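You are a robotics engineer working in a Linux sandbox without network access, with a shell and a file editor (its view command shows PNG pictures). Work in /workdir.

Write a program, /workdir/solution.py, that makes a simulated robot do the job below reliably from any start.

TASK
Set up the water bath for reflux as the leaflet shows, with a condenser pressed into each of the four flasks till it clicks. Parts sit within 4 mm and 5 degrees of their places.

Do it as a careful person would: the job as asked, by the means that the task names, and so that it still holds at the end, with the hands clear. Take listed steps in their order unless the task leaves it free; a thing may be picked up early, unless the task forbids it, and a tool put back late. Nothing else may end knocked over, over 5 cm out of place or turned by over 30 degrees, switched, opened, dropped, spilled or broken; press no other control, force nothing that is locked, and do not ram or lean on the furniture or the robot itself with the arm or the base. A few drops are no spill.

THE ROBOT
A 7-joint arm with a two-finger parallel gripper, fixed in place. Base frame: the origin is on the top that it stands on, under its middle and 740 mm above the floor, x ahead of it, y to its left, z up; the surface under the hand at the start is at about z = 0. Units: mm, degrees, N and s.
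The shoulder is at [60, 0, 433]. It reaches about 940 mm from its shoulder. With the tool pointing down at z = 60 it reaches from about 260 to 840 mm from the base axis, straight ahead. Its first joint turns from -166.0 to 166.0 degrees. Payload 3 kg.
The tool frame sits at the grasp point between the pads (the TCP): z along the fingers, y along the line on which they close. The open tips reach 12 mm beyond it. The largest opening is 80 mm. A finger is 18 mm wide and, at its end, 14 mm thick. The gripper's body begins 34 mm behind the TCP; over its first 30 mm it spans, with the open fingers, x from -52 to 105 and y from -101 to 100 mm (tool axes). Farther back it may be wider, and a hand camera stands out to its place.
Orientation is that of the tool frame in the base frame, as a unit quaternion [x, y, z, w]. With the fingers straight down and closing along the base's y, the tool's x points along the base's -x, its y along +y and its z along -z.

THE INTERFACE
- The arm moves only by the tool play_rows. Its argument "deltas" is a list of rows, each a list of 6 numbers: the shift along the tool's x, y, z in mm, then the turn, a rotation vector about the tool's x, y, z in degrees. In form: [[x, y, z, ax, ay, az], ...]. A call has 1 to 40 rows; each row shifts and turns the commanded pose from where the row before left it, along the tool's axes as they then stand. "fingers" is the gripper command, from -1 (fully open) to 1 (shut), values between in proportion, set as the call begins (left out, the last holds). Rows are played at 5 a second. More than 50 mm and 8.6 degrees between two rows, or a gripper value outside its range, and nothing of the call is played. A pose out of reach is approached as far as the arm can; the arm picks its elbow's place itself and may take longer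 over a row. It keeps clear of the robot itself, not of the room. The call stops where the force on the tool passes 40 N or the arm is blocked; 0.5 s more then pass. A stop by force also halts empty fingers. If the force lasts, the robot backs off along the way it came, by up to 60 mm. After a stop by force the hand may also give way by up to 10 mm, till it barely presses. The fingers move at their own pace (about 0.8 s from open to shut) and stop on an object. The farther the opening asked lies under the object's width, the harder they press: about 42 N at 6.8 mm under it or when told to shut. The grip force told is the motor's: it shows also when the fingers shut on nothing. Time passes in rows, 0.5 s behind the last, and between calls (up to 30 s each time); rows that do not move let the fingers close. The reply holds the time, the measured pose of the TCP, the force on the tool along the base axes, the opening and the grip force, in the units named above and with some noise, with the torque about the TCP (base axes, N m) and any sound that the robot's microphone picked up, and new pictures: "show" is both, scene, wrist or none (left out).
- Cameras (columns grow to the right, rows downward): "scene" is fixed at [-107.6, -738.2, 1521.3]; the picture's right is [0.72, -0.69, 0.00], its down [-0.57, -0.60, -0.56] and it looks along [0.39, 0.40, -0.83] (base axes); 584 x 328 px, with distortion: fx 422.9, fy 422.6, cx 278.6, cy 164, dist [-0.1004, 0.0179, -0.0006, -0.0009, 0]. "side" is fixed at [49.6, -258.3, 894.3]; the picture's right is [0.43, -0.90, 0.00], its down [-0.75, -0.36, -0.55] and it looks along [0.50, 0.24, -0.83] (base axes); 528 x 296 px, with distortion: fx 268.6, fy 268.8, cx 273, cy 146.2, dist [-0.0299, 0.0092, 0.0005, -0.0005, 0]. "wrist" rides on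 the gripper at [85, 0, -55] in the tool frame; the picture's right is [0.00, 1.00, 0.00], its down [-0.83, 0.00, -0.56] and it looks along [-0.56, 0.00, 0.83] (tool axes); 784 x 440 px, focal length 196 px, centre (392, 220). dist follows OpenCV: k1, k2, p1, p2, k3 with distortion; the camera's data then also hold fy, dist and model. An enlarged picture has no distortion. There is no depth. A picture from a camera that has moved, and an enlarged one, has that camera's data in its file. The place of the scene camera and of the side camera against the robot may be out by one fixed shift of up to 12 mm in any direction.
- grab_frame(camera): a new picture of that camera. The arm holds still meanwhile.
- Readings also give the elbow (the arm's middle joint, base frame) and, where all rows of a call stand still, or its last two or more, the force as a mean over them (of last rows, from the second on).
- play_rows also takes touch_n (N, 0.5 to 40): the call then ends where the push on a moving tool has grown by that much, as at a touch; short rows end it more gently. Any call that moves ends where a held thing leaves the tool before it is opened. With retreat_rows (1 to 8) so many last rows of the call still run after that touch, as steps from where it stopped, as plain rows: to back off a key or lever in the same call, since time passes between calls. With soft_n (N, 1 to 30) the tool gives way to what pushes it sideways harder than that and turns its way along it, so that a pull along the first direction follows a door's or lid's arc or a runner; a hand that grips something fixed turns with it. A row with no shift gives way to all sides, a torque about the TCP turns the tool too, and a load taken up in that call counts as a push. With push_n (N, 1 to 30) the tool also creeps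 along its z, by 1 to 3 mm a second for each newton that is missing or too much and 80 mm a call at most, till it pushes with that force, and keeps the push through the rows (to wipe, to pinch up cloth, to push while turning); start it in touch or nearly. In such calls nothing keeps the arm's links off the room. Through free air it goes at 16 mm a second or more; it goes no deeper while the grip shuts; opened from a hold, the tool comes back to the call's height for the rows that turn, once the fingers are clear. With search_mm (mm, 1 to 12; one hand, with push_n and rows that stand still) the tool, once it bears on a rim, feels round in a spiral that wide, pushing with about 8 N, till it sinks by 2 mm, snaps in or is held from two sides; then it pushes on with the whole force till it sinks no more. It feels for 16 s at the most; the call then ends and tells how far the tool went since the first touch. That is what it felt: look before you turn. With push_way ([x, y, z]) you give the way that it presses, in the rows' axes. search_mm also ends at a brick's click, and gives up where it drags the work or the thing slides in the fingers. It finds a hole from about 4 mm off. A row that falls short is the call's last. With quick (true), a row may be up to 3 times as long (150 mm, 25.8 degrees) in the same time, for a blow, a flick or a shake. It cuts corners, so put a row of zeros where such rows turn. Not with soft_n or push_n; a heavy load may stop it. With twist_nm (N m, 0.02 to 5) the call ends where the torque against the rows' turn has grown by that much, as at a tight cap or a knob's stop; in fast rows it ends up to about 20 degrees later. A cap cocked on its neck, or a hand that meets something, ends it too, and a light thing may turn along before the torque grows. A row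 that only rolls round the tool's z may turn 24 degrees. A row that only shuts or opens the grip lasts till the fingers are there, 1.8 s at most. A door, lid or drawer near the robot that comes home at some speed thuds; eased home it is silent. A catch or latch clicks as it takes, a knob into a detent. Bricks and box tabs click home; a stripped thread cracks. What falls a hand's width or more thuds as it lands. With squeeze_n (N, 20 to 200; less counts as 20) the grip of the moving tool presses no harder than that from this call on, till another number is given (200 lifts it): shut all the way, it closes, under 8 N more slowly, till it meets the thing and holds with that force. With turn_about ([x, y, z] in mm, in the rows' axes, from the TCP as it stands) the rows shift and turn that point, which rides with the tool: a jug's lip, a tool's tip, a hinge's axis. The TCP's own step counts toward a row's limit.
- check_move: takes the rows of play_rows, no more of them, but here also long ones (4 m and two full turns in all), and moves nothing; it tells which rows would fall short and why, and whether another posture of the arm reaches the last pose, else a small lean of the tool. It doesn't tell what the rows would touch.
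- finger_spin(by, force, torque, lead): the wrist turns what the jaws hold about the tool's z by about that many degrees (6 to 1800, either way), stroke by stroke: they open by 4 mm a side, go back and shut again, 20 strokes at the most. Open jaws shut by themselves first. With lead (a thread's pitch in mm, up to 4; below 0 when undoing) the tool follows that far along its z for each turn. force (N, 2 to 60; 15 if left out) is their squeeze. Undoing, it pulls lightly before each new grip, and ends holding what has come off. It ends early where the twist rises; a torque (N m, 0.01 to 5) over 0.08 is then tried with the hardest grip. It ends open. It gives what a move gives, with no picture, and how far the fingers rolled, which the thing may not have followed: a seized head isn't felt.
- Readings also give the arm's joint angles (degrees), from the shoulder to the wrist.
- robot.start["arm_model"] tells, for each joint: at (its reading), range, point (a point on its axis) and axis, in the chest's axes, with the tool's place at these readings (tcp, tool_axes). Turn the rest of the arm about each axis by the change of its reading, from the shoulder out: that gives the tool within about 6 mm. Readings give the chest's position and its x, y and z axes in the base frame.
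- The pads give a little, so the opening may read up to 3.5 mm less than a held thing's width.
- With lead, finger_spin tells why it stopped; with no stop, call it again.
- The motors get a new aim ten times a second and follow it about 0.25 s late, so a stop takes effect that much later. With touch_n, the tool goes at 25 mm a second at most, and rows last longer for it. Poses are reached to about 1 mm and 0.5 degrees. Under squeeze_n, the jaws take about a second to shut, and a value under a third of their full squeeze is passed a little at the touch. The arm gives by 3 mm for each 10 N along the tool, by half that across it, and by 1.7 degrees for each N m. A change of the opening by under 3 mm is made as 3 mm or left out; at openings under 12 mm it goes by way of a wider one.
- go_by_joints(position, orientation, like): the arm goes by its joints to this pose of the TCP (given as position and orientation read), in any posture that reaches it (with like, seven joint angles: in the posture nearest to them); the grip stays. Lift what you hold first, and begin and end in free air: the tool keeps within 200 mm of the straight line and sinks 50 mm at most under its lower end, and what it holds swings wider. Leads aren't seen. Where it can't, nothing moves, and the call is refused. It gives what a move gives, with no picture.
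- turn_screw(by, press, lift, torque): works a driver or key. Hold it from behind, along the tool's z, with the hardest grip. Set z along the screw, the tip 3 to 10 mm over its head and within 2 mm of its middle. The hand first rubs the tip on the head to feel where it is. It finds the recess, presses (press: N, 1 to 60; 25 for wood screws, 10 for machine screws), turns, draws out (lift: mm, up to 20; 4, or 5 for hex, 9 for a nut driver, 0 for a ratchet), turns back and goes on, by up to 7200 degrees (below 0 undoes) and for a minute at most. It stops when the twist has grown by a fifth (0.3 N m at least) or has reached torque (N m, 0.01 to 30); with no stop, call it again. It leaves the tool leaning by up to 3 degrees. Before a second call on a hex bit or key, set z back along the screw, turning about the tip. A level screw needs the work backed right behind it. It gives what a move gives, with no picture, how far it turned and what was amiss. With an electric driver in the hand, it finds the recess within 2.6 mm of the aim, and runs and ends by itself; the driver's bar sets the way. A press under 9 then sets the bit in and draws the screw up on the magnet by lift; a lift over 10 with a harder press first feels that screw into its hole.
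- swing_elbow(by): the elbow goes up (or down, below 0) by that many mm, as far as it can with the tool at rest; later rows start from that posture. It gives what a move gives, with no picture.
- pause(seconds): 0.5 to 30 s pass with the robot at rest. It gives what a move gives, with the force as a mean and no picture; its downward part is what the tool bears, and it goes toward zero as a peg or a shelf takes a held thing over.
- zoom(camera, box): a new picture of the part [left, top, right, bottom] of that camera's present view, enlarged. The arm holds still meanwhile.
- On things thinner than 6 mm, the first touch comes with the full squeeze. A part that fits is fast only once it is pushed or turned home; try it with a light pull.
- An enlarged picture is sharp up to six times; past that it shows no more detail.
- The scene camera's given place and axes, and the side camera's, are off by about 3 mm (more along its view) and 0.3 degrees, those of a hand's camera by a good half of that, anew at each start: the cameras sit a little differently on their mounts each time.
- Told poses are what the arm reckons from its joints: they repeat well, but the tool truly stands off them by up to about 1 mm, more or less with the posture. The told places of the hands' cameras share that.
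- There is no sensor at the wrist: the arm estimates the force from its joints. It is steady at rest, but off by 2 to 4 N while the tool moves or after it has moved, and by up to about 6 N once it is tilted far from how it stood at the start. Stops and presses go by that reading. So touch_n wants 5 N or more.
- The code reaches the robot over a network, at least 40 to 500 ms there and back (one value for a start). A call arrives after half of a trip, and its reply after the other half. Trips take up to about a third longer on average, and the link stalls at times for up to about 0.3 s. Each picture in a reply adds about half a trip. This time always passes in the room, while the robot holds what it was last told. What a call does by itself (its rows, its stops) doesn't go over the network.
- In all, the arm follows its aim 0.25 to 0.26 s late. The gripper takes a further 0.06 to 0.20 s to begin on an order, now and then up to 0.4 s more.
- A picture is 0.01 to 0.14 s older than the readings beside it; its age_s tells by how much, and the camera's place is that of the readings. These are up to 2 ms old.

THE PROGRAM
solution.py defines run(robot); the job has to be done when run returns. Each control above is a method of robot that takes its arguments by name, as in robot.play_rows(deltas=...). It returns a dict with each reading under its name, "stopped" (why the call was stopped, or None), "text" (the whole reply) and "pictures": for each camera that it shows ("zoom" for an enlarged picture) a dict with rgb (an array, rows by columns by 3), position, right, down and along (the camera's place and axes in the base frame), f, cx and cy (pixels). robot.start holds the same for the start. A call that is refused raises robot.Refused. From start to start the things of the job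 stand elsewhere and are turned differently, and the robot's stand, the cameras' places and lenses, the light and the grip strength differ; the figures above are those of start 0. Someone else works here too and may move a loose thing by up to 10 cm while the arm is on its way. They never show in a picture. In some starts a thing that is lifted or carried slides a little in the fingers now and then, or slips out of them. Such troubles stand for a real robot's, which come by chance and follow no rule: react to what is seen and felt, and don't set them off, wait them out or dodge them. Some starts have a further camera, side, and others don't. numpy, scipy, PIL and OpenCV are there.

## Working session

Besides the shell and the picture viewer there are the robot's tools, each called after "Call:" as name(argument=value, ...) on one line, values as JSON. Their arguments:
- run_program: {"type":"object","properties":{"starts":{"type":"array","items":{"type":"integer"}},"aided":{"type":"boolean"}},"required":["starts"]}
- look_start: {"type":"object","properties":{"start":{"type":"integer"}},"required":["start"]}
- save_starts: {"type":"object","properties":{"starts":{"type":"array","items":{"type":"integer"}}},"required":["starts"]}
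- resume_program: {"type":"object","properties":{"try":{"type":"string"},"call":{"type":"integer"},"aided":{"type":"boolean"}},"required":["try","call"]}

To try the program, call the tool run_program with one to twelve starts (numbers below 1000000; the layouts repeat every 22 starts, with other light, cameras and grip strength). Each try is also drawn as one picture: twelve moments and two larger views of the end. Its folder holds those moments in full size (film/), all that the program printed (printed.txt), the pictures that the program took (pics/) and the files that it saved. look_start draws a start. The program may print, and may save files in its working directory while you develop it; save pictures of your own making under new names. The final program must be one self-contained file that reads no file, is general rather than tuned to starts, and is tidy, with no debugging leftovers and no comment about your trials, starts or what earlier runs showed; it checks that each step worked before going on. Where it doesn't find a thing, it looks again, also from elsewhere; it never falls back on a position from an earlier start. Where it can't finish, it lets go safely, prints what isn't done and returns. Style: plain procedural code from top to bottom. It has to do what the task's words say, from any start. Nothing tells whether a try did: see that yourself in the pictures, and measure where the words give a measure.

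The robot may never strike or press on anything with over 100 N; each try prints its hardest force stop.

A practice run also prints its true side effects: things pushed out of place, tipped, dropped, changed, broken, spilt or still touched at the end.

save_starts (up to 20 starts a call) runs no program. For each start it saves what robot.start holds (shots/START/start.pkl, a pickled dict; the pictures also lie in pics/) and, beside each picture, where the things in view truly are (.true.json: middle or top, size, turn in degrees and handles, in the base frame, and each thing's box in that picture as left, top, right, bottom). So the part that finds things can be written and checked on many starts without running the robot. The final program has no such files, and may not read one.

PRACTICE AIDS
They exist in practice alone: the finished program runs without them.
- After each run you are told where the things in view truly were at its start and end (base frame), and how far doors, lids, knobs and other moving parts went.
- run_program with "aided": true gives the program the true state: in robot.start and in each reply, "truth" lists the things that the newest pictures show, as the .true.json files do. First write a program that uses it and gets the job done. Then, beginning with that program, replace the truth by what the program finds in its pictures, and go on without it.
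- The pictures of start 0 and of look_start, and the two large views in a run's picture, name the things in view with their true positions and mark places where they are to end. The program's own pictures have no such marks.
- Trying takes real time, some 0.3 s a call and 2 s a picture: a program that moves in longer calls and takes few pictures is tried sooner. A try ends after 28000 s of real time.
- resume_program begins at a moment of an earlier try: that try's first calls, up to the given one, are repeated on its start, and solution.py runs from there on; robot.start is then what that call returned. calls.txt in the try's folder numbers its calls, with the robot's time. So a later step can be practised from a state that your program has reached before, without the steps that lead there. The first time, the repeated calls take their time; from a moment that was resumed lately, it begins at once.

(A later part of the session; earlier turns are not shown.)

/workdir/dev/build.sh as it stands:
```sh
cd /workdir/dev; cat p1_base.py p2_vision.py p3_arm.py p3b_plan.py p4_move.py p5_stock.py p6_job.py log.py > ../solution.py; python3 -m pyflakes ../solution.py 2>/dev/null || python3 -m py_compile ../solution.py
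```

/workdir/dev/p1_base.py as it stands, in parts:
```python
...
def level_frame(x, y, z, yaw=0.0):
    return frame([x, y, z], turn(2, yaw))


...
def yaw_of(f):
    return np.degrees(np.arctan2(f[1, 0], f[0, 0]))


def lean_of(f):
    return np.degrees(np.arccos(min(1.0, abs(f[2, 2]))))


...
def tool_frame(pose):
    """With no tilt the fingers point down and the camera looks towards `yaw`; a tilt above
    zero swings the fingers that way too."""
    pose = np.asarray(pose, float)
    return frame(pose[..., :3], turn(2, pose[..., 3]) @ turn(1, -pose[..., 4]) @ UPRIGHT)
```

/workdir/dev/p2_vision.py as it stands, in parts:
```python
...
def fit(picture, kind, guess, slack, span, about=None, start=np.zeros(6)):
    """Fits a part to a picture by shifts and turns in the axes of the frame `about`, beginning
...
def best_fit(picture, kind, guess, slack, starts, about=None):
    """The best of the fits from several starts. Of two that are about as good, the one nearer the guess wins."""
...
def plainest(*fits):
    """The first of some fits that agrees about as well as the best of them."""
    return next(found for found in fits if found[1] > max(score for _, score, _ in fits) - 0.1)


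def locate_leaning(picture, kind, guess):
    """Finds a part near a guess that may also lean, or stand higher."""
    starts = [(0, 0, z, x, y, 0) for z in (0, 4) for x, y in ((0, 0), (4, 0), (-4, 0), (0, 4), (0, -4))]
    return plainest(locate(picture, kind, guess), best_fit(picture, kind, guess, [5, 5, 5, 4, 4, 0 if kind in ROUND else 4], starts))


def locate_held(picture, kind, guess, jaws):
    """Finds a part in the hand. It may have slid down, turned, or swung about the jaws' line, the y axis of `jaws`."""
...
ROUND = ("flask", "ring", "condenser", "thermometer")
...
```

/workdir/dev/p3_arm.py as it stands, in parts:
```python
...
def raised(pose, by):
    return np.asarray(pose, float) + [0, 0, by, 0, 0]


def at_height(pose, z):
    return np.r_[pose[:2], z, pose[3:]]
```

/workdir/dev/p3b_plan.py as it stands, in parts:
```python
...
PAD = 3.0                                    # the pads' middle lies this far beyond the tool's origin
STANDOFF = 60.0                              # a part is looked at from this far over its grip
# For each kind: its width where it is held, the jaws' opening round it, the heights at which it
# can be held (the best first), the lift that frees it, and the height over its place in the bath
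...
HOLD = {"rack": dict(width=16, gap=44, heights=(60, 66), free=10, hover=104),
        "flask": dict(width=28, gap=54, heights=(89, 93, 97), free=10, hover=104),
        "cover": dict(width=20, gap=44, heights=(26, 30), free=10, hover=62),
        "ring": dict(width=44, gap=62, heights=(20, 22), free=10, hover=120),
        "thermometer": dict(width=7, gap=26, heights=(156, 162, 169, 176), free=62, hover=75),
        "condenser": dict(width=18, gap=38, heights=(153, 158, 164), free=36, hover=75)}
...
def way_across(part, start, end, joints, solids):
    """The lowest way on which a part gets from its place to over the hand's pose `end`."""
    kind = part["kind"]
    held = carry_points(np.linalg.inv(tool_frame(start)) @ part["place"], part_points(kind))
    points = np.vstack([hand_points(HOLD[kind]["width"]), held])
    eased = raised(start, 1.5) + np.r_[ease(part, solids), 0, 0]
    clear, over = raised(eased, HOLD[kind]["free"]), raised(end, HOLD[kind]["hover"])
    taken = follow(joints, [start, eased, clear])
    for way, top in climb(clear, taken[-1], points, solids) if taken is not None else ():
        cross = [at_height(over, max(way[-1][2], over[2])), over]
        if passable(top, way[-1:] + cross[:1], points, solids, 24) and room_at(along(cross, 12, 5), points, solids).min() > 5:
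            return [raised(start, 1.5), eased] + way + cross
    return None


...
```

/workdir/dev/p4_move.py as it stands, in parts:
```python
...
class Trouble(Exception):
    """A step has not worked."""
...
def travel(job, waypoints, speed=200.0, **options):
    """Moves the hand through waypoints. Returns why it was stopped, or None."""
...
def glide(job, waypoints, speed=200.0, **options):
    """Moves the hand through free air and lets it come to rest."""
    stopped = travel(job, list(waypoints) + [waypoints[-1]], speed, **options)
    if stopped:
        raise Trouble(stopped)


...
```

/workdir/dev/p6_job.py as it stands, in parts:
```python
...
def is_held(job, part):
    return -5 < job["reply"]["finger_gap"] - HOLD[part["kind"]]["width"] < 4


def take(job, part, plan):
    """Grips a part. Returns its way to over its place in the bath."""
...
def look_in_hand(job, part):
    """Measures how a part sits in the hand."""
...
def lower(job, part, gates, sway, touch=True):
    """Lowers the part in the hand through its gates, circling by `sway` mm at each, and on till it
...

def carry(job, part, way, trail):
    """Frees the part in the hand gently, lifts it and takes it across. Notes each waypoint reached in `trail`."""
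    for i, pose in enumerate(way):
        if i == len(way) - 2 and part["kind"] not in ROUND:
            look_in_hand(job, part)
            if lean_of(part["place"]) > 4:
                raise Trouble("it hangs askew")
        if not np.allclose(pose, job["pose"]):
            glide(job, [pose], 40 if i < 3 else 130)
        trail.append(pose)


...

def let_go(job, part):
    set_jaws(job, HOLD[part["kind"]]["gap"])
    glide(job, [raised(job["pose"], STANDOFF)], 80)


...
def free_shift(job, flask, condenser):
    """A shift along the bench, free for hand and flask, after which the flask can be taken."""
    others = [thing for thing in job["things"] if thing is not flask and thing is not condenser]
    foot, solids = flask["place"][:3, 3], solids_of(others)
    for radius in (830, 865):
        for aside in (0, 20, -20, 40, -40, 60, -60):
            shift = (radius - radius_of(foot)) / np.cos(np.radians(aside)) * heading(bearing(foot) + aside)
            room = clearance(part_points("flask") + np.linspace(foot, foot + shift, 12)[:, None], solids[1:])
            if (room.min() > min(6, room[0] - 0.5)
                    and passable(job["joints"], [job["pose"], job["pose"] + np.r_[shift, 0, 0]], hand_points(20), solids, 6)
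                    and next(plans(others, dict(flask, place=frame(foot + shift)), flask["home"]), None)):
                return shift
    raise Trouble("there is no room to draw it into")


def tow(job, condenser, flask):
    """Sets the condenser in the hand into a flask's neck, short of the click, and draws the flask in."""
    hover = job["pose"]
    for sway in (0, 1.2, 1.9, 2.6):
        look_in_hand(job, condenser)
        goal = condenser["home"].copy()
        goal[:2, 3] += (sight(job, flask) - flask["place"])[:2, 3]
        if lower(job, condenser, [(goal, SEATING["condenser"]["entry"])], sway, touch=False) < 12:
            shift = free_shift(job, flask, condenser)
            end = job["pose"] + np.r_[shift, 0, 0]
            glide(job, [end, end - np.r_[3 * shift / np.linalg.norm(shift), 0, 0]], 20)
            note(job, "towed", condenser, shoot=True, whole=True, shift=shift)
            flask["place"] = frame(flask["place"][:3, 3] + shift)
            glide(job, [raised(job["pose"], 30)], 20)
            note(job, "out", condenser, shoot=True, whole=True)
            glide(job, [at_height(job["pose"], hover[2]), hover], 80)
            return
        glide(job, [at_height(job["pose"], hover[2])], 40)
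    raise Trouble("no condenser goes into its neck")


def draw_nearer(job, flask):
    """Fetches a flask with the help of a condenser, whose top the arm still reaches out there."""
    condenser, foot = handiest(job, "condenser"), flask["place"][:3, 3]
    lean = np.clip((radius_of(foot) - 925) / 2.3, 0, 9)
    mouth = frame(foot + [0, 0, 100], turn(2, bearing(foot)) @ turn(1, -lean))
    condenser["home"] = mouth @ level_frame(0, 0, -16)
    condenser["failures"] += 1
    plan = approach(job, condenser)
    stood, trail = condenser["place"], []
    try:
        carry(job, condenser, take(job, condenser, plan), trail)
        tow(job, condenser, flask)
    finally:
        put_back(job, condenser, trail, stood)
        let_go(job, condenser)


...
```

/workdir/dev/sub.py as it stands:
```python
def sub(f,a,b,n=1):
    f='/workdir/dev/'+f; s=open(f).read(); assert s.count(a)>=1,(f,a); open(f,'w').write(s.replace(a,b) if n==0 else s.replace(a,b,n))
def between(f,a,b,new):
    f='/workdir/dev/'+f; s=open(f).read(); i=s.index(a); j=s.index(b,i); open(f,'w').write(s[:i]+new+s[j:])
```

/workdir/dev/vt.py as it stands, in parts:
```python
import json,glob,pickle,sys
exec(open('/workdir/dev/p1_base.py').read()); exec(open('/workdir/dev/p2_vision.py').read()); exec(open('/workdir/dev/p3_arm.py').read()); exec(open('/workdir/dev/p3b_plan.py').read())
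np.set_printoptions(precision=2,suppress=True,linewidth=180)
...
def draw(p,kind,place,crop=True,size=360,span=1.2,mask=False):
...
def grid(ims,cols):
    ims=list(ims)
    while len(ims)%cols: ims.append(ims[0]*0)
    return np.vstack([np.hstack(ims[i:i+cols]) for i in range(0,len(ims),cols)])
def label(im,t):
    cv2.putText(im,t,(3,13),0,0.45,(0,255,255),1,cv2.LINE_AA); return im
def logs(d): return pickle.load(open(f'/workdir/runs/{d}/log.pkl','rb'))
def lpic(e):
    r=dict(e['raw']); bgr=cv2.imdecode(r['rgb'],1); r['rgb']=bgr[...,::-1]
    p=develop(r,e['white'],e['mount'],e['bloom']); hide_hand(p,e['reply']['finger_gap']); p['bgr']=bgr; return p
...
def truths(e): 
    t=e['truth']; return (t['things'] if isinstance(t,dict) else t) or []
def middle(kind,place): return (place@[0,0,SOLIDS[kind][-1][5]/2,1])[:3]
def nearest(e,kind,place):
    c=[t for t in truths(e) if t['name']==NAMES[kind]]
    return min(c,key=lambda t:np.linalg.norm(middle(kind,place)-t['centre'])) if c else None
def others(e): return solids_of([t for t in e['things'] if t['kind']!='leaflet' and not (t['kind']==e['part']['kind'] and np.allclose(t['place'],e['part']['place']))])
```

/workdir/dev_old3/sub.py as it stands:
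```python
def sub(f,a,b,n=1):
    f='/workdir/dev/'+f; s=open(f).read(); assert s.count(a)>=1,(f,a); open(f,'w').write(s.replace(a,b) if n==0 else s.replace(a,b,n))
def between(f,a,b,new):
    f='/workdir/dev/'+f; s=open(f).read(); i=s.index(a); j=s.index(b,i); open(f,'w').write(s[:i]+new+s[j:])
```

Call:
resume_program(try="019_start63", call=147, aided=true)

```text
start 63: the program ran to its end; ended at 899 s after 389 calls; force stops 0; side effects: none; picture: runs/024_start63/film.png
truly, at the start (base frame, mm): flask rack middle [248.0, 191.0, 36.0], turned 12.0 degrees; bath cover middle [264.0, -40.0, 18.0], turned 3.0 degrees; reflux flask middle [690.0, 25.0, 55.0], turned 157.0 degrees; cover ring middle [458.0, -94.0, 12.0], turned 167.0 degrees; reflux flask middle [792.0, 84.0, 55.0], turned 164.0 degrees; cover ring middle [561.0, -88.0, 12.0], turned 177.0 degrees; reflux flask middle [919.0, 24.0, 55.0], turned -179.0 degrees; cover ring middle [676.0, -116.0, 12.0], turned -173.0 degrees; reflux flask middle [822.0, -10.0, 55.0], turned -180.0 degrees; cover ring middle [780.0, -115.0, 12.0], turned -173.0 degrees; bath thermometer middle [870.0, 191.0, 101.0], turned 176.0 degrees; air condenser middle [665.0, 207.0, 124.0], turned 176.0 degrees; air condenser middle [715.0, 203.0, 124.0], turned 176.0 degrees; air condenser middle [765.0, 199.0, 124.0], turned 176.0 degrees; air condenser middle [815.0, 196.0, 124.0], turned 176.0 degrees
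truly, at the end (base frame, mm): flask rack middle [510.0, 80.0, 62.0], turned 0.0 degrees; bath cover middle [510.0, 80.0, 117.0], turned 0.0 degrees; reflux flask middle [553.0, 124.0, 85.0], turned -146.0 degrees; cover ring middle [466.0, 123.0, 115.0], turned -163.0 degrees; reflux flask middle [552.0, 36.0, 85.0], turned 177.0 degrees; cover ring middle [554.0, 125.0, 115.0], turned -158.0 degrees; reflux flask middle [465.0, 37.0, 85.0], turned -104.0 degrees; cover ring middle [554.0, 37.0, 115.0], turned -158.0 degrees; reflux flask middle [465.0, 123.0, 85.0], turned -162.0 degrees; cover ring middle [466.0, 36.0, 115.0], turned -159.0 degrees; bath thermometer middle [509.0, 155.0, 148.0], turned -109.0 degrees; air condenser middle [465.0, 37.0, 202.0], turned 160.0 degrees; air condenser middle [553.0, 124.0, 202.0], turned 172.0 degrees; air condenser middle [552.0, 36.0, 202.0], turned 134.0 degrees; air condenser middle [465.0, 123.0, 202.0], turned 178.0 degrees
150  262s TROUBLE text=it is out of reach
500  845s TROUBLE text=the hand has met something
```

```bash
cd /workdir; awk '($1<=215) || ($1>=488 && $1<=515)' runs/024_start63/log.txt | grep -v press | cut -c1-210; cat dev/show.py; ls runs/024_start63/pics | head -30 | tr '\n' ' '
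```

```text
150  262s stock ho1 ra0 co1 fl1 ri4
150  262s TROUBLE text=it is out of reach
150  262s plan grip=[-50.0, 37.0, 153.0, 5.0] cost=42.54 want=[86.0, 31.0, -66.0, 112.0, -11.0, 45.0, 83.0]
154  276s hover condenser true[665, 207, 124] tilt0 err[-0.8, 1.2, 0.0] lean 0.0 moved[-0.2, 0.3, 0.0] score=0.94
157  281s grip condenser true[665, 207, 124] tilt0 err[-0.3, 1.6, 0.0] lean 0.1 gap 19.9 F[2.0, 1.0, 2.0] lag[0.5, 0.4, -0.1]
163  293s hand condenser true[969, 64, 247] tilt0 err[-1.0, 0.9, -1.1] lean 0.2 moved[0.5, -0.4, -0.4] score=0.7
164  293s sight flask true[968, 63, 55] tilt0 err[0.5, 1.0, 0.0] lean 0.0 moved[1.1, -0.6, 0.0] score=0.93 shown=0.82
165  297s entry condenser lean 0.3 togoal[-0.2, -0.1, 36.8] gap 19.9 F[-0.0, -1.0, -0.0] lag[0.4, 0.5, -0.1]
169  302s down condenser true[970, 62, 179] tilt1 err[-1.3, 0.7, -1.6] lean 0.1 togoal[0.4, -1.4, 5.4] gap 19.9 F[-0.0, -1.0, 2.0] lag[0.5, -0.3, -0.6] text=None sway=0.0
171  308s towed condenser true[901, 58, 178] tilt7 err[67.7, 4.7, -0.6] shift=[-79.45, -5.66, -0.0]
173  311s out condenser true[900, 58, 208] tilt7 err[68.7, 4.7, -30.6]
175  314s hand condenser true[976, 64, 247] tilt7 err[1.1, 1.2, 2.9] lean 0.3 moved[9.0, 1.2, 4.4] score=0.75
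177  322s hand condenser true[670, 201, 162] tilt7 err[0.3, -0.8, 2.6] lean 0.2 moved[-0.3, -0.5, -0.1] score=0.59
178  325s entry condenser lean 0.2 togoal[-0.1, 0.2, 36.3] gap 19.7 F[2.0, 0.0, 0.0] lag[-0.2, -0.2, -0.7]
181  328s down condenser true[664, 210, 149] tilt7 err[0.6, -1.3, 3.5] lean 0.1 togoal[0.2, 0.4, 28.5] gap 19.9 F[2.0, 2.0, 0.0] lag[0.0, 0.0, 0.0] text=TOUCH sway=0.0
182  328s hand condenser true[664, 210, 149] tilt7 err[2.1, -2.7, 1.4] lean 0.1 moved[1.6, -1.4, -2.2] score=0.66
183  331s entry condenser lean 0.3 togoal[-0.5, -0.6, 35.6] gap 19.9 F[3.0, 2.0, 0.0] lag[-0.2, -0.1, -0.4]
188  343s down condenser true[662, 212, 125] tilt5 err[3.0, -3.6, 1.3] lean 0.1 togoal[0.7, 0.1, 2.3] gap 19.9 F[3.0, -0.0, 2.0] lag[0.0, 0.0, 0.0] text=TOUCH sway=1.5
194  353s stock ho1 ra0 co1 fl1 ri4
194  353s plan grip=[19.0, 30.0, 89.0, 5.0] cost=44.36 want=[-2.0, 50.0, 8.0, 59.0, 4.0, 42.0, -19.0]
198  363s hover flask true[926, 59, 55] tilt0 err[-0.5, 1.0, 0.0] lean 0.0 moved[0.5, -1.3, 0.0] score=0.97
201  368s grip flask true[926, 59, 55] tilt0 err[-0.3, 0.3, -0.0] lean 0.0 gap 28.3 F[1.0, 1.0, 2.0] lag[0.3, -0.2, 0.1]
207  379s hand flask true[466, 36, 188] tilt0 err[-0.2, 0.2, 0.7] lean 0.2 moved[0.1, -0.3, -0.4] score=0.76
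208  379s sight rack true[510, 80, 62] tilt0 err[0.1, 3.0, -0.0] yawerr 0.1 lean 0.0 moved[0.6, 2.0, -0.0] score=0.9 shown=0.28
209  384s entry flask lean 0.2 togoal[-0.1, 0.5, 18.4] gap 28.3 F[-1.0, -3.0, 1.0] lag[-0.0, -0.3, 0.5]
213  388s down flask true[466, 38, 85] tilt1 err[0.2, 0.6, 0.3] lean 0.5 togoal[0.3, 0.1, 0.3] gap 28.3 F[-1.0, -3.0, 2.0] lag[0.0, 0.0, 0.0] text=TOUCH sway=0.0
491  834s stock ho1 ra0 co0 fl0 ri0
491  834s plan grip=[64.0, 0.0, 153.0, 0.0] cost=9.15 want=[19.0, 18.0, 0.0, 101.0, 0.0, 62.0, -45.0]
495  839s hover condenser true[675, 195, 130] tilt12 err[-4.8, 12.8, -6.0] lean 0.0 moved[6.0, -0.4, 0.0] score=0.41
498  842s TROUBLE condenser true[665, 206, 124] tilt1 err[5.2, 1.8, 0.0] gap 38.4 F[-0.0, -1.0, 1.0] lag[0.0, 0.0, 0.0] text=the hand has met something
500  845s TROUBLE text=the hand has met something
504  850s stock ho1 ra0 co0 fl0 ri0
504  850s plan grip=[64.0, 0.0, 153.0, 0.0] cost=9.15 want=[19.0, 19.0, 0.0, 99.0, 0.0, 62.0, -45.0]
508  857s hover condenser true[665, 207, 124] tilt0 err[-1.3, 0.8, 0.0] lean 0.0 moved[-6.5, -0.0, 0.0] score=0.88
511  863s grip condenser true[665, 207, 124] tilt0 err[-1.6, 0.9, -0.0] lean 0.0 gap 20.2 F[-0.0, 2.0, 4.0] lag[-0.5, 0.3, 0.2]
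exec(open('/workdir/dev/vt.py').read())
# show.py run size cols n n n ...   (log entries by call number)
L={e['n']:e for e in logs(sys.argv[1]) if e['raw']}
ims=[]
for n in sys.argv[4:]:
    full=n.endswith('f'); e=L[int(n.rstrip('f'))]; p=lpic(e)
    p['solids']=solids_of([t for t in e['things'] if t['kind']!='leaflet' and not (t['kind']==e['part']['kind'] and np.allclose(t['place'],e['part']['place']))])
    ims.append(label(draw(p,e['part']['kind'],e.get('place',e['part']['place']),size=int(sys.argv[2])),f"{n} {e['label']} {e.get('score',0):.2f}"))
cv2.imwrite('/workdir/v/z.png',grid(ims,int(sys.argv[3])))
178_zoom.json 178_zoom.png 181_zoom.json 181_zoom.png 186_zoom.json 186_zoom.png 196_zoom.json 196_zoom.png 197_zoom.json 197_zoom.png 202_zoom.json 202_zoom.png 205_wrist.json 205_wrist.png 207_wrist.json 207_wrist.png 209_zoom.json 209_zoom.png 211_zoom.json 211_zoom.png 216_zoom.json 216_zoom.png 217_zoom.json 217_zoom.png 224_zoom.json 224_zoom.png 230_zoom.json 230_zoom.png 235_zoom.json 235_zoom.png 
```

```bash
cd /workdir && export OMP_NUM_THREADS=1 OPENBLAS_NUM_THREADS=1; cat > /tmp/r.py <<'EOF'
exec(open('/workdir/dev/vt.py').read())
ims=[]
for e in logs('024_start63'):
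    if e['n'] in (163,169,171,173,175,177,181,188) and e['raw']:
        print(e['n'],e['label'],[(t['name'][:8],np.round(t['centre']).tolist(),t['tilt']) for t in truths(e) if t['name']=='reflux flask' and t['centre'][0]>800],e['pose'].round(1),e['reply']['contact_force'],e['reply']['gripper_force'],e['joints'].round())
        ims.append(label(cv2.resize(lpic(e)['bgr'],(520,292)),str(e['n'])+e['label']))
cv2.imwrite('/workdir/v/z.png',grid(ims,3))
EOF
rm -f v/z.png; python3 /tmp/r.py
```

```text
163 hand [('reflux f', [968.0, 63.0, 55.0], 0)] [960.5  64.5 314.4   1.1  37. ] [0.0, -2.0, 1.1] 34.3 [ 10.  65. -12.  47.  12.  32.  -0.]
169 down [('reflux f', [969.0, 62.0, 55.0], 1)] [960.4  63.4 245.6   1.1  37.4] [-0.2, -0.6, 1.9] 34.2 [  9.  73. -11.  43.  12.  28.   0.]
171 towed [('reflux f', [917.0, 58.0, 59.0], 9)] [884.   57.9 245.6   1.1  37.4] [3.0, -2.8, 1.3] 34.3 [ 13.  52. -10.  82.  16.   9.  -6.]
173 out [('reflux f', [926.0, 59.0, 55.0], 0)] [884.   57.9 275.6   1.1  37.4] [2.6, 0.1, 0.3] 34.1 [ 14.  49. -11.  83.  16.  12.  -6.]
175 hand [('reflux f', [926.0, 59.0, 55.0], 0)] [960.5  64.5 314.4   1.1  37. ] [0.3, -0.7, 0.7] 34.1 [ 11.  65. -13.  48.  13.  31.  -1.]
177 hand [('reflux f', [926.0, 59.0, 55.0], 0)] [659.5 213.7 228.9 -50.   37. ] [0.0, 1.1, 1.0] 33.9 [ 75.  45. -52. 115.  -5.  29.  88.]
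181 down [('reflux f', [926.0, 59.0, 55.0], 0)] [653.7 221.7 215.8 -50.1  37.1] [1.5, 2.4, 0.3] 33.9 [ 75.  46. -51. 115.  -5.  29.  90.]
188 down [('reflux f', [926.0, 59.0, 55.0], 0)] [652.6 222.8 191.7 -50.1  37.1] [2.6, -0.1, 2.1] 33.3 [ 74.  49. -50. 114.  -4.  27.  91.]
```

View /workdir/v/z.png

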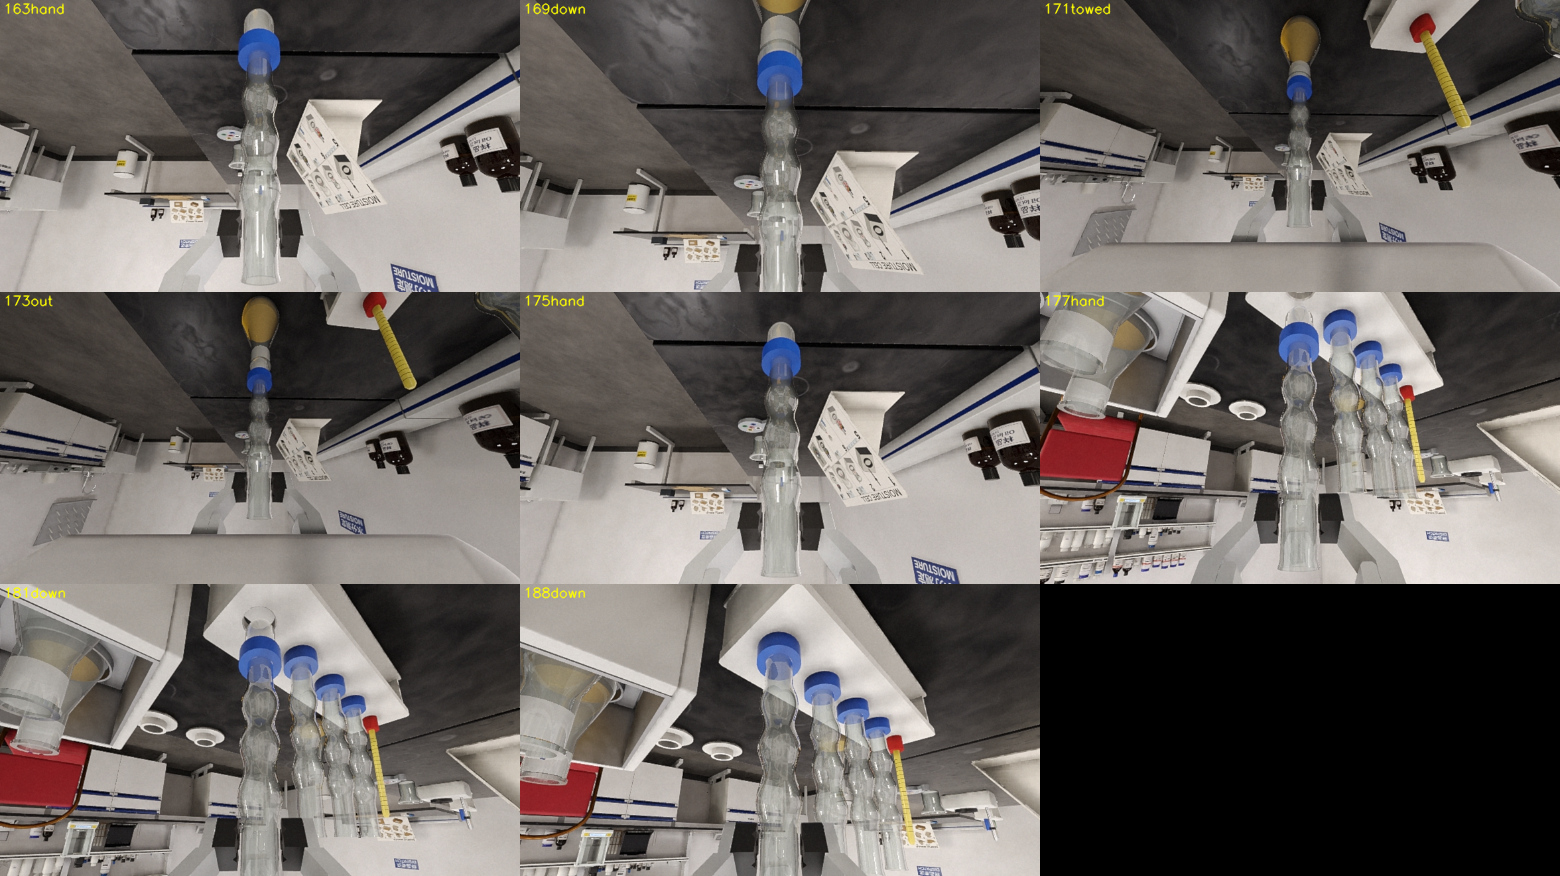

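```bash
cd /workdir && cat > /tmp/e7.py <<'EOF'
exec(open('/workdir/dev/sub.py').read())
between('p2_vision.py','def locate_held(','# ---------------------------------------------------------------- searching','''def locate_held(picture, kind, guess, jaws):
    """Finds a part in the hand. It may have swung about the jaws' line, the y axis of `jaws`, or slid down, or both."""
    spin = 0 if kind in ROUND else 4
    swings = (0, 5, -5, 11, -11, 18, -18) + ((25, -25, 32, -32) if kind == "condenser" else ())

    def starts(slides, swings):
        return [(0, 0, z, 0, swing, yaw) for swing in swings for z in slides for yaw in sorted({0, spin, -spin}, key=abs)]

    return plainest(fit(picture, kind, guess, [1, 0.5, 0.3, 0.1, 0.2, spin], 3, jaws),
                    best_fit(picture, kind, guess, [1, 0.5, 0.3, 0.1, 3, spin], starts([0], swings), jaws),
                    best_fit(picture, kind, guess, [3, 1, 3, 0, 0, spin], starts([0, -5, -10, -15, -20, 5], [0]), jaws),
                    best_fit(picture, kind, guess, [3, 1, 3, 1, 3, spin], starts([-6, -13], swings), jaws))


''')
EOF
python3 /tmp/e7.py; cat > dev/h1.py <<'EOF'
exec(open('/workdir/dev/vt.py').read())
import time
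from collections import defaultdict
S=defaultdict(list)
for d in sorted(sum((glob.glob('/workdir/runs/'+a) for a in sys.argv[1:]),[])):
    for e in logs(d.split('/')[-1]):
        if e['label']=='hand' and e['truth']:
            k=e['part']['kind']; p=dict(lpic(e),solids=others(e))
            jaws=level_frame(*(e['tool']@[0,0,PAD,1])[:3],e['pose'][3])
            t0=time.time(); place,score,_=locate_held(p,k,e['part']['place'],jaws); t0=time.time()-t0
            t=nearest(e,k,place); err=middle(k,place)-t['centre']; old=middle(k,e['place'])-t['centre']
            le=lean_of(place)-t['tilt']
            S[k].append((score,np.hypot(*err[:2]),abs(err[2]),abs(le),abs(lean_of(e['place'])-t['tilt']),t0))
            if np.abs(err).max()>3 or np.abs(old).max()>3 or abs(le)>2 or abs(lean_of(e['place'])-t['tilt'])>2: print(d[-11:],e['n'],k,'score %.2f/%.2f'%(score,e['score']),err.round(1),old.round(1),'lean %.1f/%.1f/%d'%(lean_of(place),lean_of(e['place']),t['tilt']))
for k in S: a=np.array(S[k]); print(k,len(a),a.mean(0),a[:,0].min().round(2))
EOF
export OMP_NUM_THREADS=1 OPENBLAS_NUM_THREADS=1; (python3 dev/h1.py '024_*' '023_start6*' '019_start56' > /tmp/a.txt &  python3 dev/h1.py '023_start7[0-6]' > /tmp/b.txt; wait); cat /tmp/a.txt /tmp/b.txt
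```

```text
019_start56 153 flask score 0.90/0.58 [-0.1 -0.2 -0.1] [-0.1 -2.4 13.3] lean 0.1/0.1/0
019_start56 159 flask score 0.88/0.60 [-0.4 -0.4 -0.2] [-0.2 -2.7 13.6] lean 0.5/0.5/0
019_start56 165 flask score 0.90/0.59 [ 0.2 -0.4 -0.2] [ 0.3 -2.8 13.9] lean 0.1/0.1/0
019_start56 171 flask score 0.84/0.57 [-0.6 -0.7 -0.6] [-0.4 -3.  13.2] lean 0.6/0.6/0
019_start56 177 flask score 0.89/0.57 [ 0.1 -0.2 -0.2] [ 0.3 -2.5 13.4] lean 0.3/0.3/0
019_start56 185 flask score 0.98/0.60 [-1.6  0.5 -0.2] [-3.8  0.5  6.3] lean 0.2/0.2/0
023_start69 441 condenser score 0.56/0.42 [ 5.2 -0.1  0.2] [-7.5 -0.4 -5.1] lean 31.3/20.0/32
023_start69 449 condenser score 0.46/0.38 [-6.5 -0.9 -4.2] [-18.3  -1.7  -8.6] lean 22.2/11.5/33
023_start69 457 condenser score 0.50/0.46 [-5.3 -1.  -4.3] [-8.  -1.  -5.6] lean 22.1/20.1/33
023_start69 480 condenser score 0.68/0.68 [ 2.4  0.  -2. ] [ 2.5 -0.  -2.4] lean 12.6/12.1/15
023_start69 483 condenser score 0.61/0.72 [ 3.7  0.8 -1.9] [ 3.1  0.2 -2.5] lean 46.0/46.9/50
024_start63 175 condenser score 0.70/0.75 [-0.6  1.  -0.8] [1.1 1.2 2.9] lean 5.8/0.3/7
024_start63 177 condenser score 0.59/0.59 [ 0.3 -0.8  2.6] [ 0.3 -0.8  2.6] lean 0.2/0.2/7
024_start63 182 condenser score 0.66/0.66 [ 2.1 -2.7  1.4] [ 2.1 -2.7  1.4] lean 0.1/0.1/7
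rack 12 [0.79 0.91 0.32 0.15 0.15 3.36] 0.65
flask 23 [0.86 0.79 0.38 0.27 0.27 0.59] 0.74
cover 15 [0.88 1.81 0.43 0.16 0.16 2.61] 0.81
ring 20 [0.87 0.72 0.23 0.26 0.26 0.51] 0.78
thermometer 5 [0.92 1.15 0.61 0.22 0.22 0.21] 0.87
condenser 30 [0.77 1.89 1.01 1.67 2.67 0.69] 0.46
023_start72 396 thermometer score 0.86/0.86 [-3.6  1.   8.1] [-3.6  1.   8.1] lean 0.2/0.2/0
023_start72 404 thermometer score 0.84/0.84 [-3.7  1.8  7.9] [-3.7  1.8  7.9] lean 0.3/0.3/2
023_start72 412 thermometer score 0.85/0.85 [-4.   1.3  8.1] [-4.   1.3  8.1] lean 0.3/0.3/3
023_start72 420 thermometer score 0.87/0.87 [-4.2  1.7  7.5] [-4.2  1.7  7.5] lean 0.2/0.2/3
023_start72 428 thermometer score 0.86/0.86 [-3.9  1.3  6.9] [-3.9  1.3  6.9] lean 0.3/0.3/3
023_start72 437 thermometer score 0.88/0.88 [-4.   1.3  7.6] [-4.   1.3  7.6] lean 0.3/0.3/4
023_start72 439 thermometer score 0.87/0.87 [-3.2  1.9  7.1] [-3.2  1.9  7.1] lean 0.5/0.5/4
023_start73 176 cover score 0.76/0.76 [-3.3  1.   0.1] [-3.3  1.   0.1] lean 0.1/0.1/0
023_start74 350 condenser score 0.85/0.85 [1.9 0.2 3.1] [1.9 0.2 3.1] lean 0.4/0.4/1
023_start76 387 condenser score 0.86/0.94 [-0.6 -0.6 -0.2] [-1.3 -1.3  3.2] lean 0.3/0.3/0
rack 21 [0.8  0.77 0.3  0.2  0.2  3.34] 0.75
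flask 28 [0.81 1.12 0.47 0.27 0.29 0.59] 0.57
cover 26 [0.86 1.67 0.32 0.15 0.15 2.17] 0.67
ring 28 [0.87 1.   0.3  0.22 0.22 0.52] 0.82
thermometer 14 [0.88 2.66 3.99 1.43 1.41 0.41] 0.84
condenser 30 [0.84 1.4  0.68 0.36 0.32 0.68] 0.7
```

```bash
cd /workdir && export OMP_NUM_THREADS=1 OPENBLAS_NUM_THREADS=1; cat > /tmp/r.py <<'EOF'
exec(open('/workdir/dev/vt.py').read())
def plainest(*f):
    global F; F=f; return f[0]
ims=[]
for d,ns in (('023_start72',(396,464)),('023_start70',None),('023_start76',None),('023_start69',None),('023_start77',None),('023_start79',None)):
  for e in logs(d):
    if e['label']=='hand' and e['part']['kind']=='thermometer' and (ns is None or e['n'] in ns):
        k='thermometer'; p=dict(lpic(e),solids=others(e)); jaws=level_frame(*(e['tool']@[0,0,PAD,1])[:3],e['pose'][3])
        locate_held(p,k,e['part']['place'],jaws); t=nearest(e,k,F[0][0])
        print(d,e['n'],e['pose'][4].round(),[('%.2f'%f[1],(middle(k,f[0])-t['centre']).round(1).tolist()) for f in F])
        ims.append(label(draw(p,k,F[0][0],size=380),d[-2:]+' '+str(e['n'])))
cv2.imwrite('/workdir/v/z.png',grid(ims[:4],4))
EOF
rm -f v/z.png; python3 /tmp/r.py
```

```text
023_start72 396 0.0 [('0.24', [-0.4, -0.5, 27.3]), ('0.50', [-10.0, 4.3, 28.3]), ('0.86', [-3.6, 1.0, 8.1]), ('0.86', [-2.8, 0.6, 6.4])]
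023_start72 464 0.0 [('0.90', [0.2, -0.6, -0.5]), ('0.90', [0.1, -0.5, -0.5]), ('0.92', [1.5, -1.3, -3.0]), ('0.94', [1.3, -1.1, -2.8])]
023_start70 316 14.0 [('0.92', [-1.0, 0.1, 0.2]), ('0.92', [-1.0, -0.0, 0.1]), ('0.92', [-1.1, -0.6, 1.2]), ('0.93', [-0.9, 1.2, -1.5])]
023_start76 328 33.0 [('0.87', [-1.2, -0.3, -0.5]), ('0.87', [-1.1, -0.2, -0.5]), ('0.94', [0.3, 0.2, 1.4]), ('0.86', [-1.7, -0.4, -1.1])]
023_start69 325 30.0 [('0.87', [-0.1, 0.8, 0.0]), ('0.87', [-0.2, 0.8, 0.1]), ('0.94', [-1.1, 0.5, -1.3]), ('0.94', [-1.1, 0.5, -1.4])]
023_start77 323 30.0 [('0.84', [-0.5, -0.1, 0.7]), ('0.86', [-0.5, -0.1, 0.7]), ('0.94', [-0.6, 1.0, -0.5]), ('0.94', [-0.6, 0.9, -0.6])]
023_start79 325 -56.0 [('0.43', [-0.7, 1.9, -0.6]), ('0.83', [-0.6, 1.9, -0.6]), ('0.67', [-0.4, 1.8, -4.8]), ('0.80', [-0.5, 2.1, -6.4])]
```

View /workdir/v/z.png

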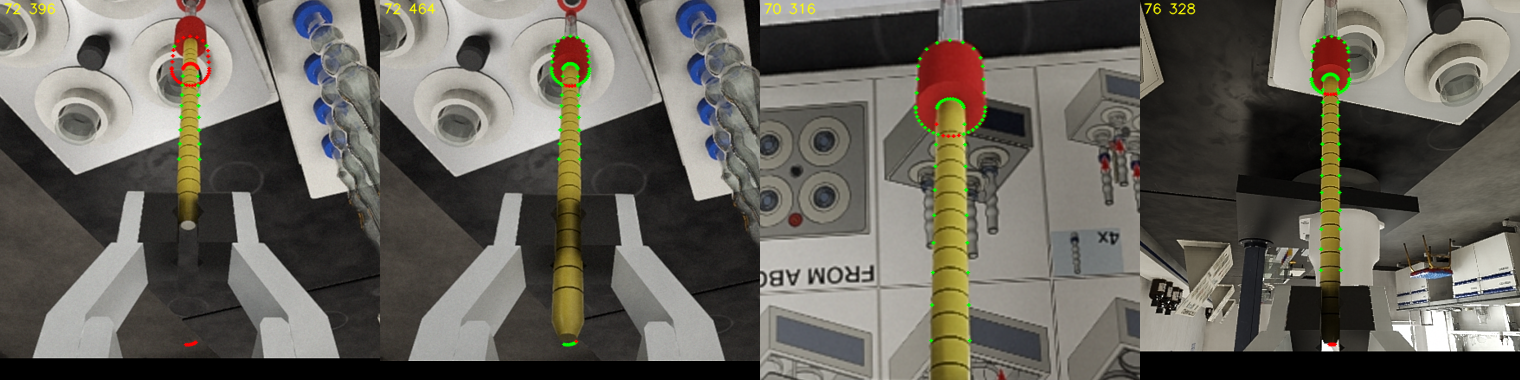

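```bash
cd /workdir && cat > /tmp/e8.py <<'EOF'
exec(open('/workdir/dev/sub.py').read())
sub('p2_vision.py','starts([0, -5, -10, -15, -20, 5], [0])','starts([0, -5, -10, -15, -20, -25, -30, 5], [0])')
between('p6_job.py','def carry(','def let_go(','''def sag_of(part, trail, stood):
    """How far the part in the hand has slid down since it was lifted."""
    return max(stood[2, 3] + FIRST_LIFT - (tool_frame(trail[0]) @ part["hold"])[2, 3], 0)


def carry(job, part, way, trail, stood):
    """Frees the part in the hand gently, lifts it, looks at it and takes it across, higher by as
    much as it has slid. Notes each waypoint reached in `trail`."""
    sag = 0
    for i, pose in enumerate(way):
        if i == len(way) - 2:
            look_in_hand(job, part)
            if lean_of(part["place"]) > (12 if part["kind"] in ROUND else 4):
                raise Trouble("it hangs askew")
            sag = sag_of(part, trail, stood)
            if sag > 4:
                glide(job, [raised(job["pose"], sag)], 80)
        if not np.allclose(pose, job["pose"]):
            glide(job, [raised(pose, sag * (sag > 4))], 40 if i < 3 else 130)
        trail.append(pose)


def put_back(job, part, trail, stood):
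    """Takes the part in the hand back the way it came, or else sets it down where it is."""
    if len(trail) < 2 or not is_held(job, part):
        return
    origin = level_frame(*(stood[:2, 3] + (trail[1] - trail[0])[:2]), stood[2, 3], yaw_of(stood))
    try:
        look_in_hand(job, part)
        sag = sag_of(part, trail, stood)
        way = [raised(pose, sag) for pose in trail[:1:-1]]
        glide(job, [at_height(job["pose"], max(job["pose"][2], trail[-1][2] + sag))] + way, 100)
        for sway in (0, 1.5, 2.5):
            look_in_hand(job, part)
            if lower(job, part, [(origin, HOLD[part["kind"]]["free"] - 10)], sway) < 10:
                break
        part["place"] = origin
    except Trouble:
        if is_held(job, part):
            travel(job, [raised(job["pose"], -(job["tool"] @ part["hold"])[2, 3])], 25, touch_n=6)


''')
sub('p6_job.py','carry(job, part, way, trail)\n            seat','carry(job, part, way, trail, stood)\n            seat')
sub('p6_job.py','take(job, condenser, plan), trail)','take(job, condenser, plan), trail, stood)')
sub('p6_job.py','for radius in (830, 865):','for radius in (815, 850):')
sub('p6_job.py','np.linalg.norm(shift), 0, 0]], 20)','np.linalg.norm(shift), 0, 0]], 40)')
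sub('p3b_plan.py','eased = raised(start, 1.5)','eased = raised(start, FIRST_LIFT)')
sub('p3b_plan.py','return [raised(start, 1.5), eased]','return [raised(start, FIRST_LIFT), eased]')
sub('p3b_plan.py','# For each kind: its width','FIRST_LIFT = 1.5                             # a part is lifted this far before it is eased aside\n# For each kind: its width')
EOF
python3 /tmp/e8.py; cat > dev/h2.py <<'EOF'
exec(open('/workdir/dev/vt.py').read())
from collections import defaultdict
S=defaultdict(list)
for d in sorted(sum((glob.glob('/workdir/runs/'+a) for a in sys.argv[1:]),[])):
    for e in logs(d.split('/')[-1]):
        if e['label']=='hover' and e['truth'] and e['part']['kind']=='condenser':
            k=e['part']['kind']; p=dict(lpic(e),solids=others(e))
            place,score,_=locate_leaning(p,k,e['part']['place'])
            t=nearest(e,k,place); err=middle(k,place)-t['centre']; old=middle(k,e['place'])-t['centre']
            if np.linalg.norm(old)>30: continue
            S[k].append((score,e['score'],np.hypot(*err[:2]),np.hypot(*old[:2])))
            if lean_of(place)>0.1 or np.abs(old).max()>2.5: print(d[-11:],e['n'],k,'score %.2f/%.2f'%(score,e['score']),err.round(1),old.round(1),'lean %.1f/%d'%(lean_of(place),t['tilt']))
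for k in S: a=np.array(S[k]); print(k,len(a),a.mean(0),a.min(0))
EOF
export OMP_NUM_THREADS=1 OPENBLAS_NUM_THREADS=1; (python3 dev/h2.py '024_*' '019_*' > /tmp/a.txt &  python3 dev/h2.py '023_*' > /tmp/b.txt; wait); cat /tmp/a.txt /tmp/b.txt; python3 dev/h1.py 023_start72 | tail -12
```

```text
019_start47 338 condenser score 0.79/0.69 [ 4.9 -0.6  1.2] [-1.4  0.3 -0. ] lean 7.0/0
019_start62 343 condenser score 0.64/0.53 [2.4 1.8 6.1] [0.6 0.7 0. ] lean 1.7/0
024_start63 495 condenser score 0.53/0.41 [-8.8 15.3 -3.7] [-4.8 12.8 -6. ] lean 4.4/12
condenser 46 [0.79 0.79 1.85 1.64] [0.53 0.41 0.53 0.53]
023_start69 371 condenser score 0.86/0.59 [ 0.8 -1.1  1.5] [-2.5 -2.3  0.7] lean 3.5/3
023_start73 342 condenser score 0.69/0.53 [1.1 1.2 4.6] [-0.5  0.9 -0. ] lean 0.4/0
023_start73 376 condenser score 0.84/0.84 [-2.6  1.1 -0. ] [-2.6  1.1 -0. ] lean 0.0/0
023_start77 375 condenser score 0.75/0.61 [ 0.3 -2.3 -3.2] [-0.2  0.7  0. ] lean 1.8/0
condenser 49 [0.79 0.78 1.48 1.48] [0.55 0.53 0.23 0.23]
023_start72 404 thermometer score 0.84/0.84 [-3.7  1.8  7.9] [-3.7  1.8  7.9] lean 0.3/0.3/2
023_start72 412 thermometer score 0.85/0.85 [-4.   1.3  8.1] [-4.   1.3  8.1] lean 0.3/0.3/3
023_start72 420 thermometer score 0.87/0.87 [-4.2  1.7  7.5] [-4.2  1.7  7.5] lean 0.2/0.2/3
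023_start72 428 thermometer score 0.86/0.86 [-3.9  1.3  6.9] [-3.9  1.3  6.9] lean 0.3/0.3/3
023_start72 437 thermometer score 0.88/0.88 [-4.   1.3  7.6] [-4.   1.3  7.6] lean 0.3/0.3/4
023_start72 439 thermometer score 0.87/0.87 [-3.2  1.9  7.1] [-3.2  1.9  7.1] lean 0.5/0.5/4
rack 3 [0.78 0.42 0.16 0.22 0.22 3.51] 0.75
flask 4 [0.82 1.31 0.73 0.18 0.18 0.64] 0.74
cover 6 [0.89 1.14 0.18 0.13 0.13 2.04] 0.82
ring 4 [0.89 0.98 0.29 0.15 0.15 0.48] 0.86
thermometer 8 [0.88 3.51 6.31 2.21 2.21 0.43] 0.84
condenser 4 [0.8  1.25 0.66 0.38 0.38 0.78] 0.71
```

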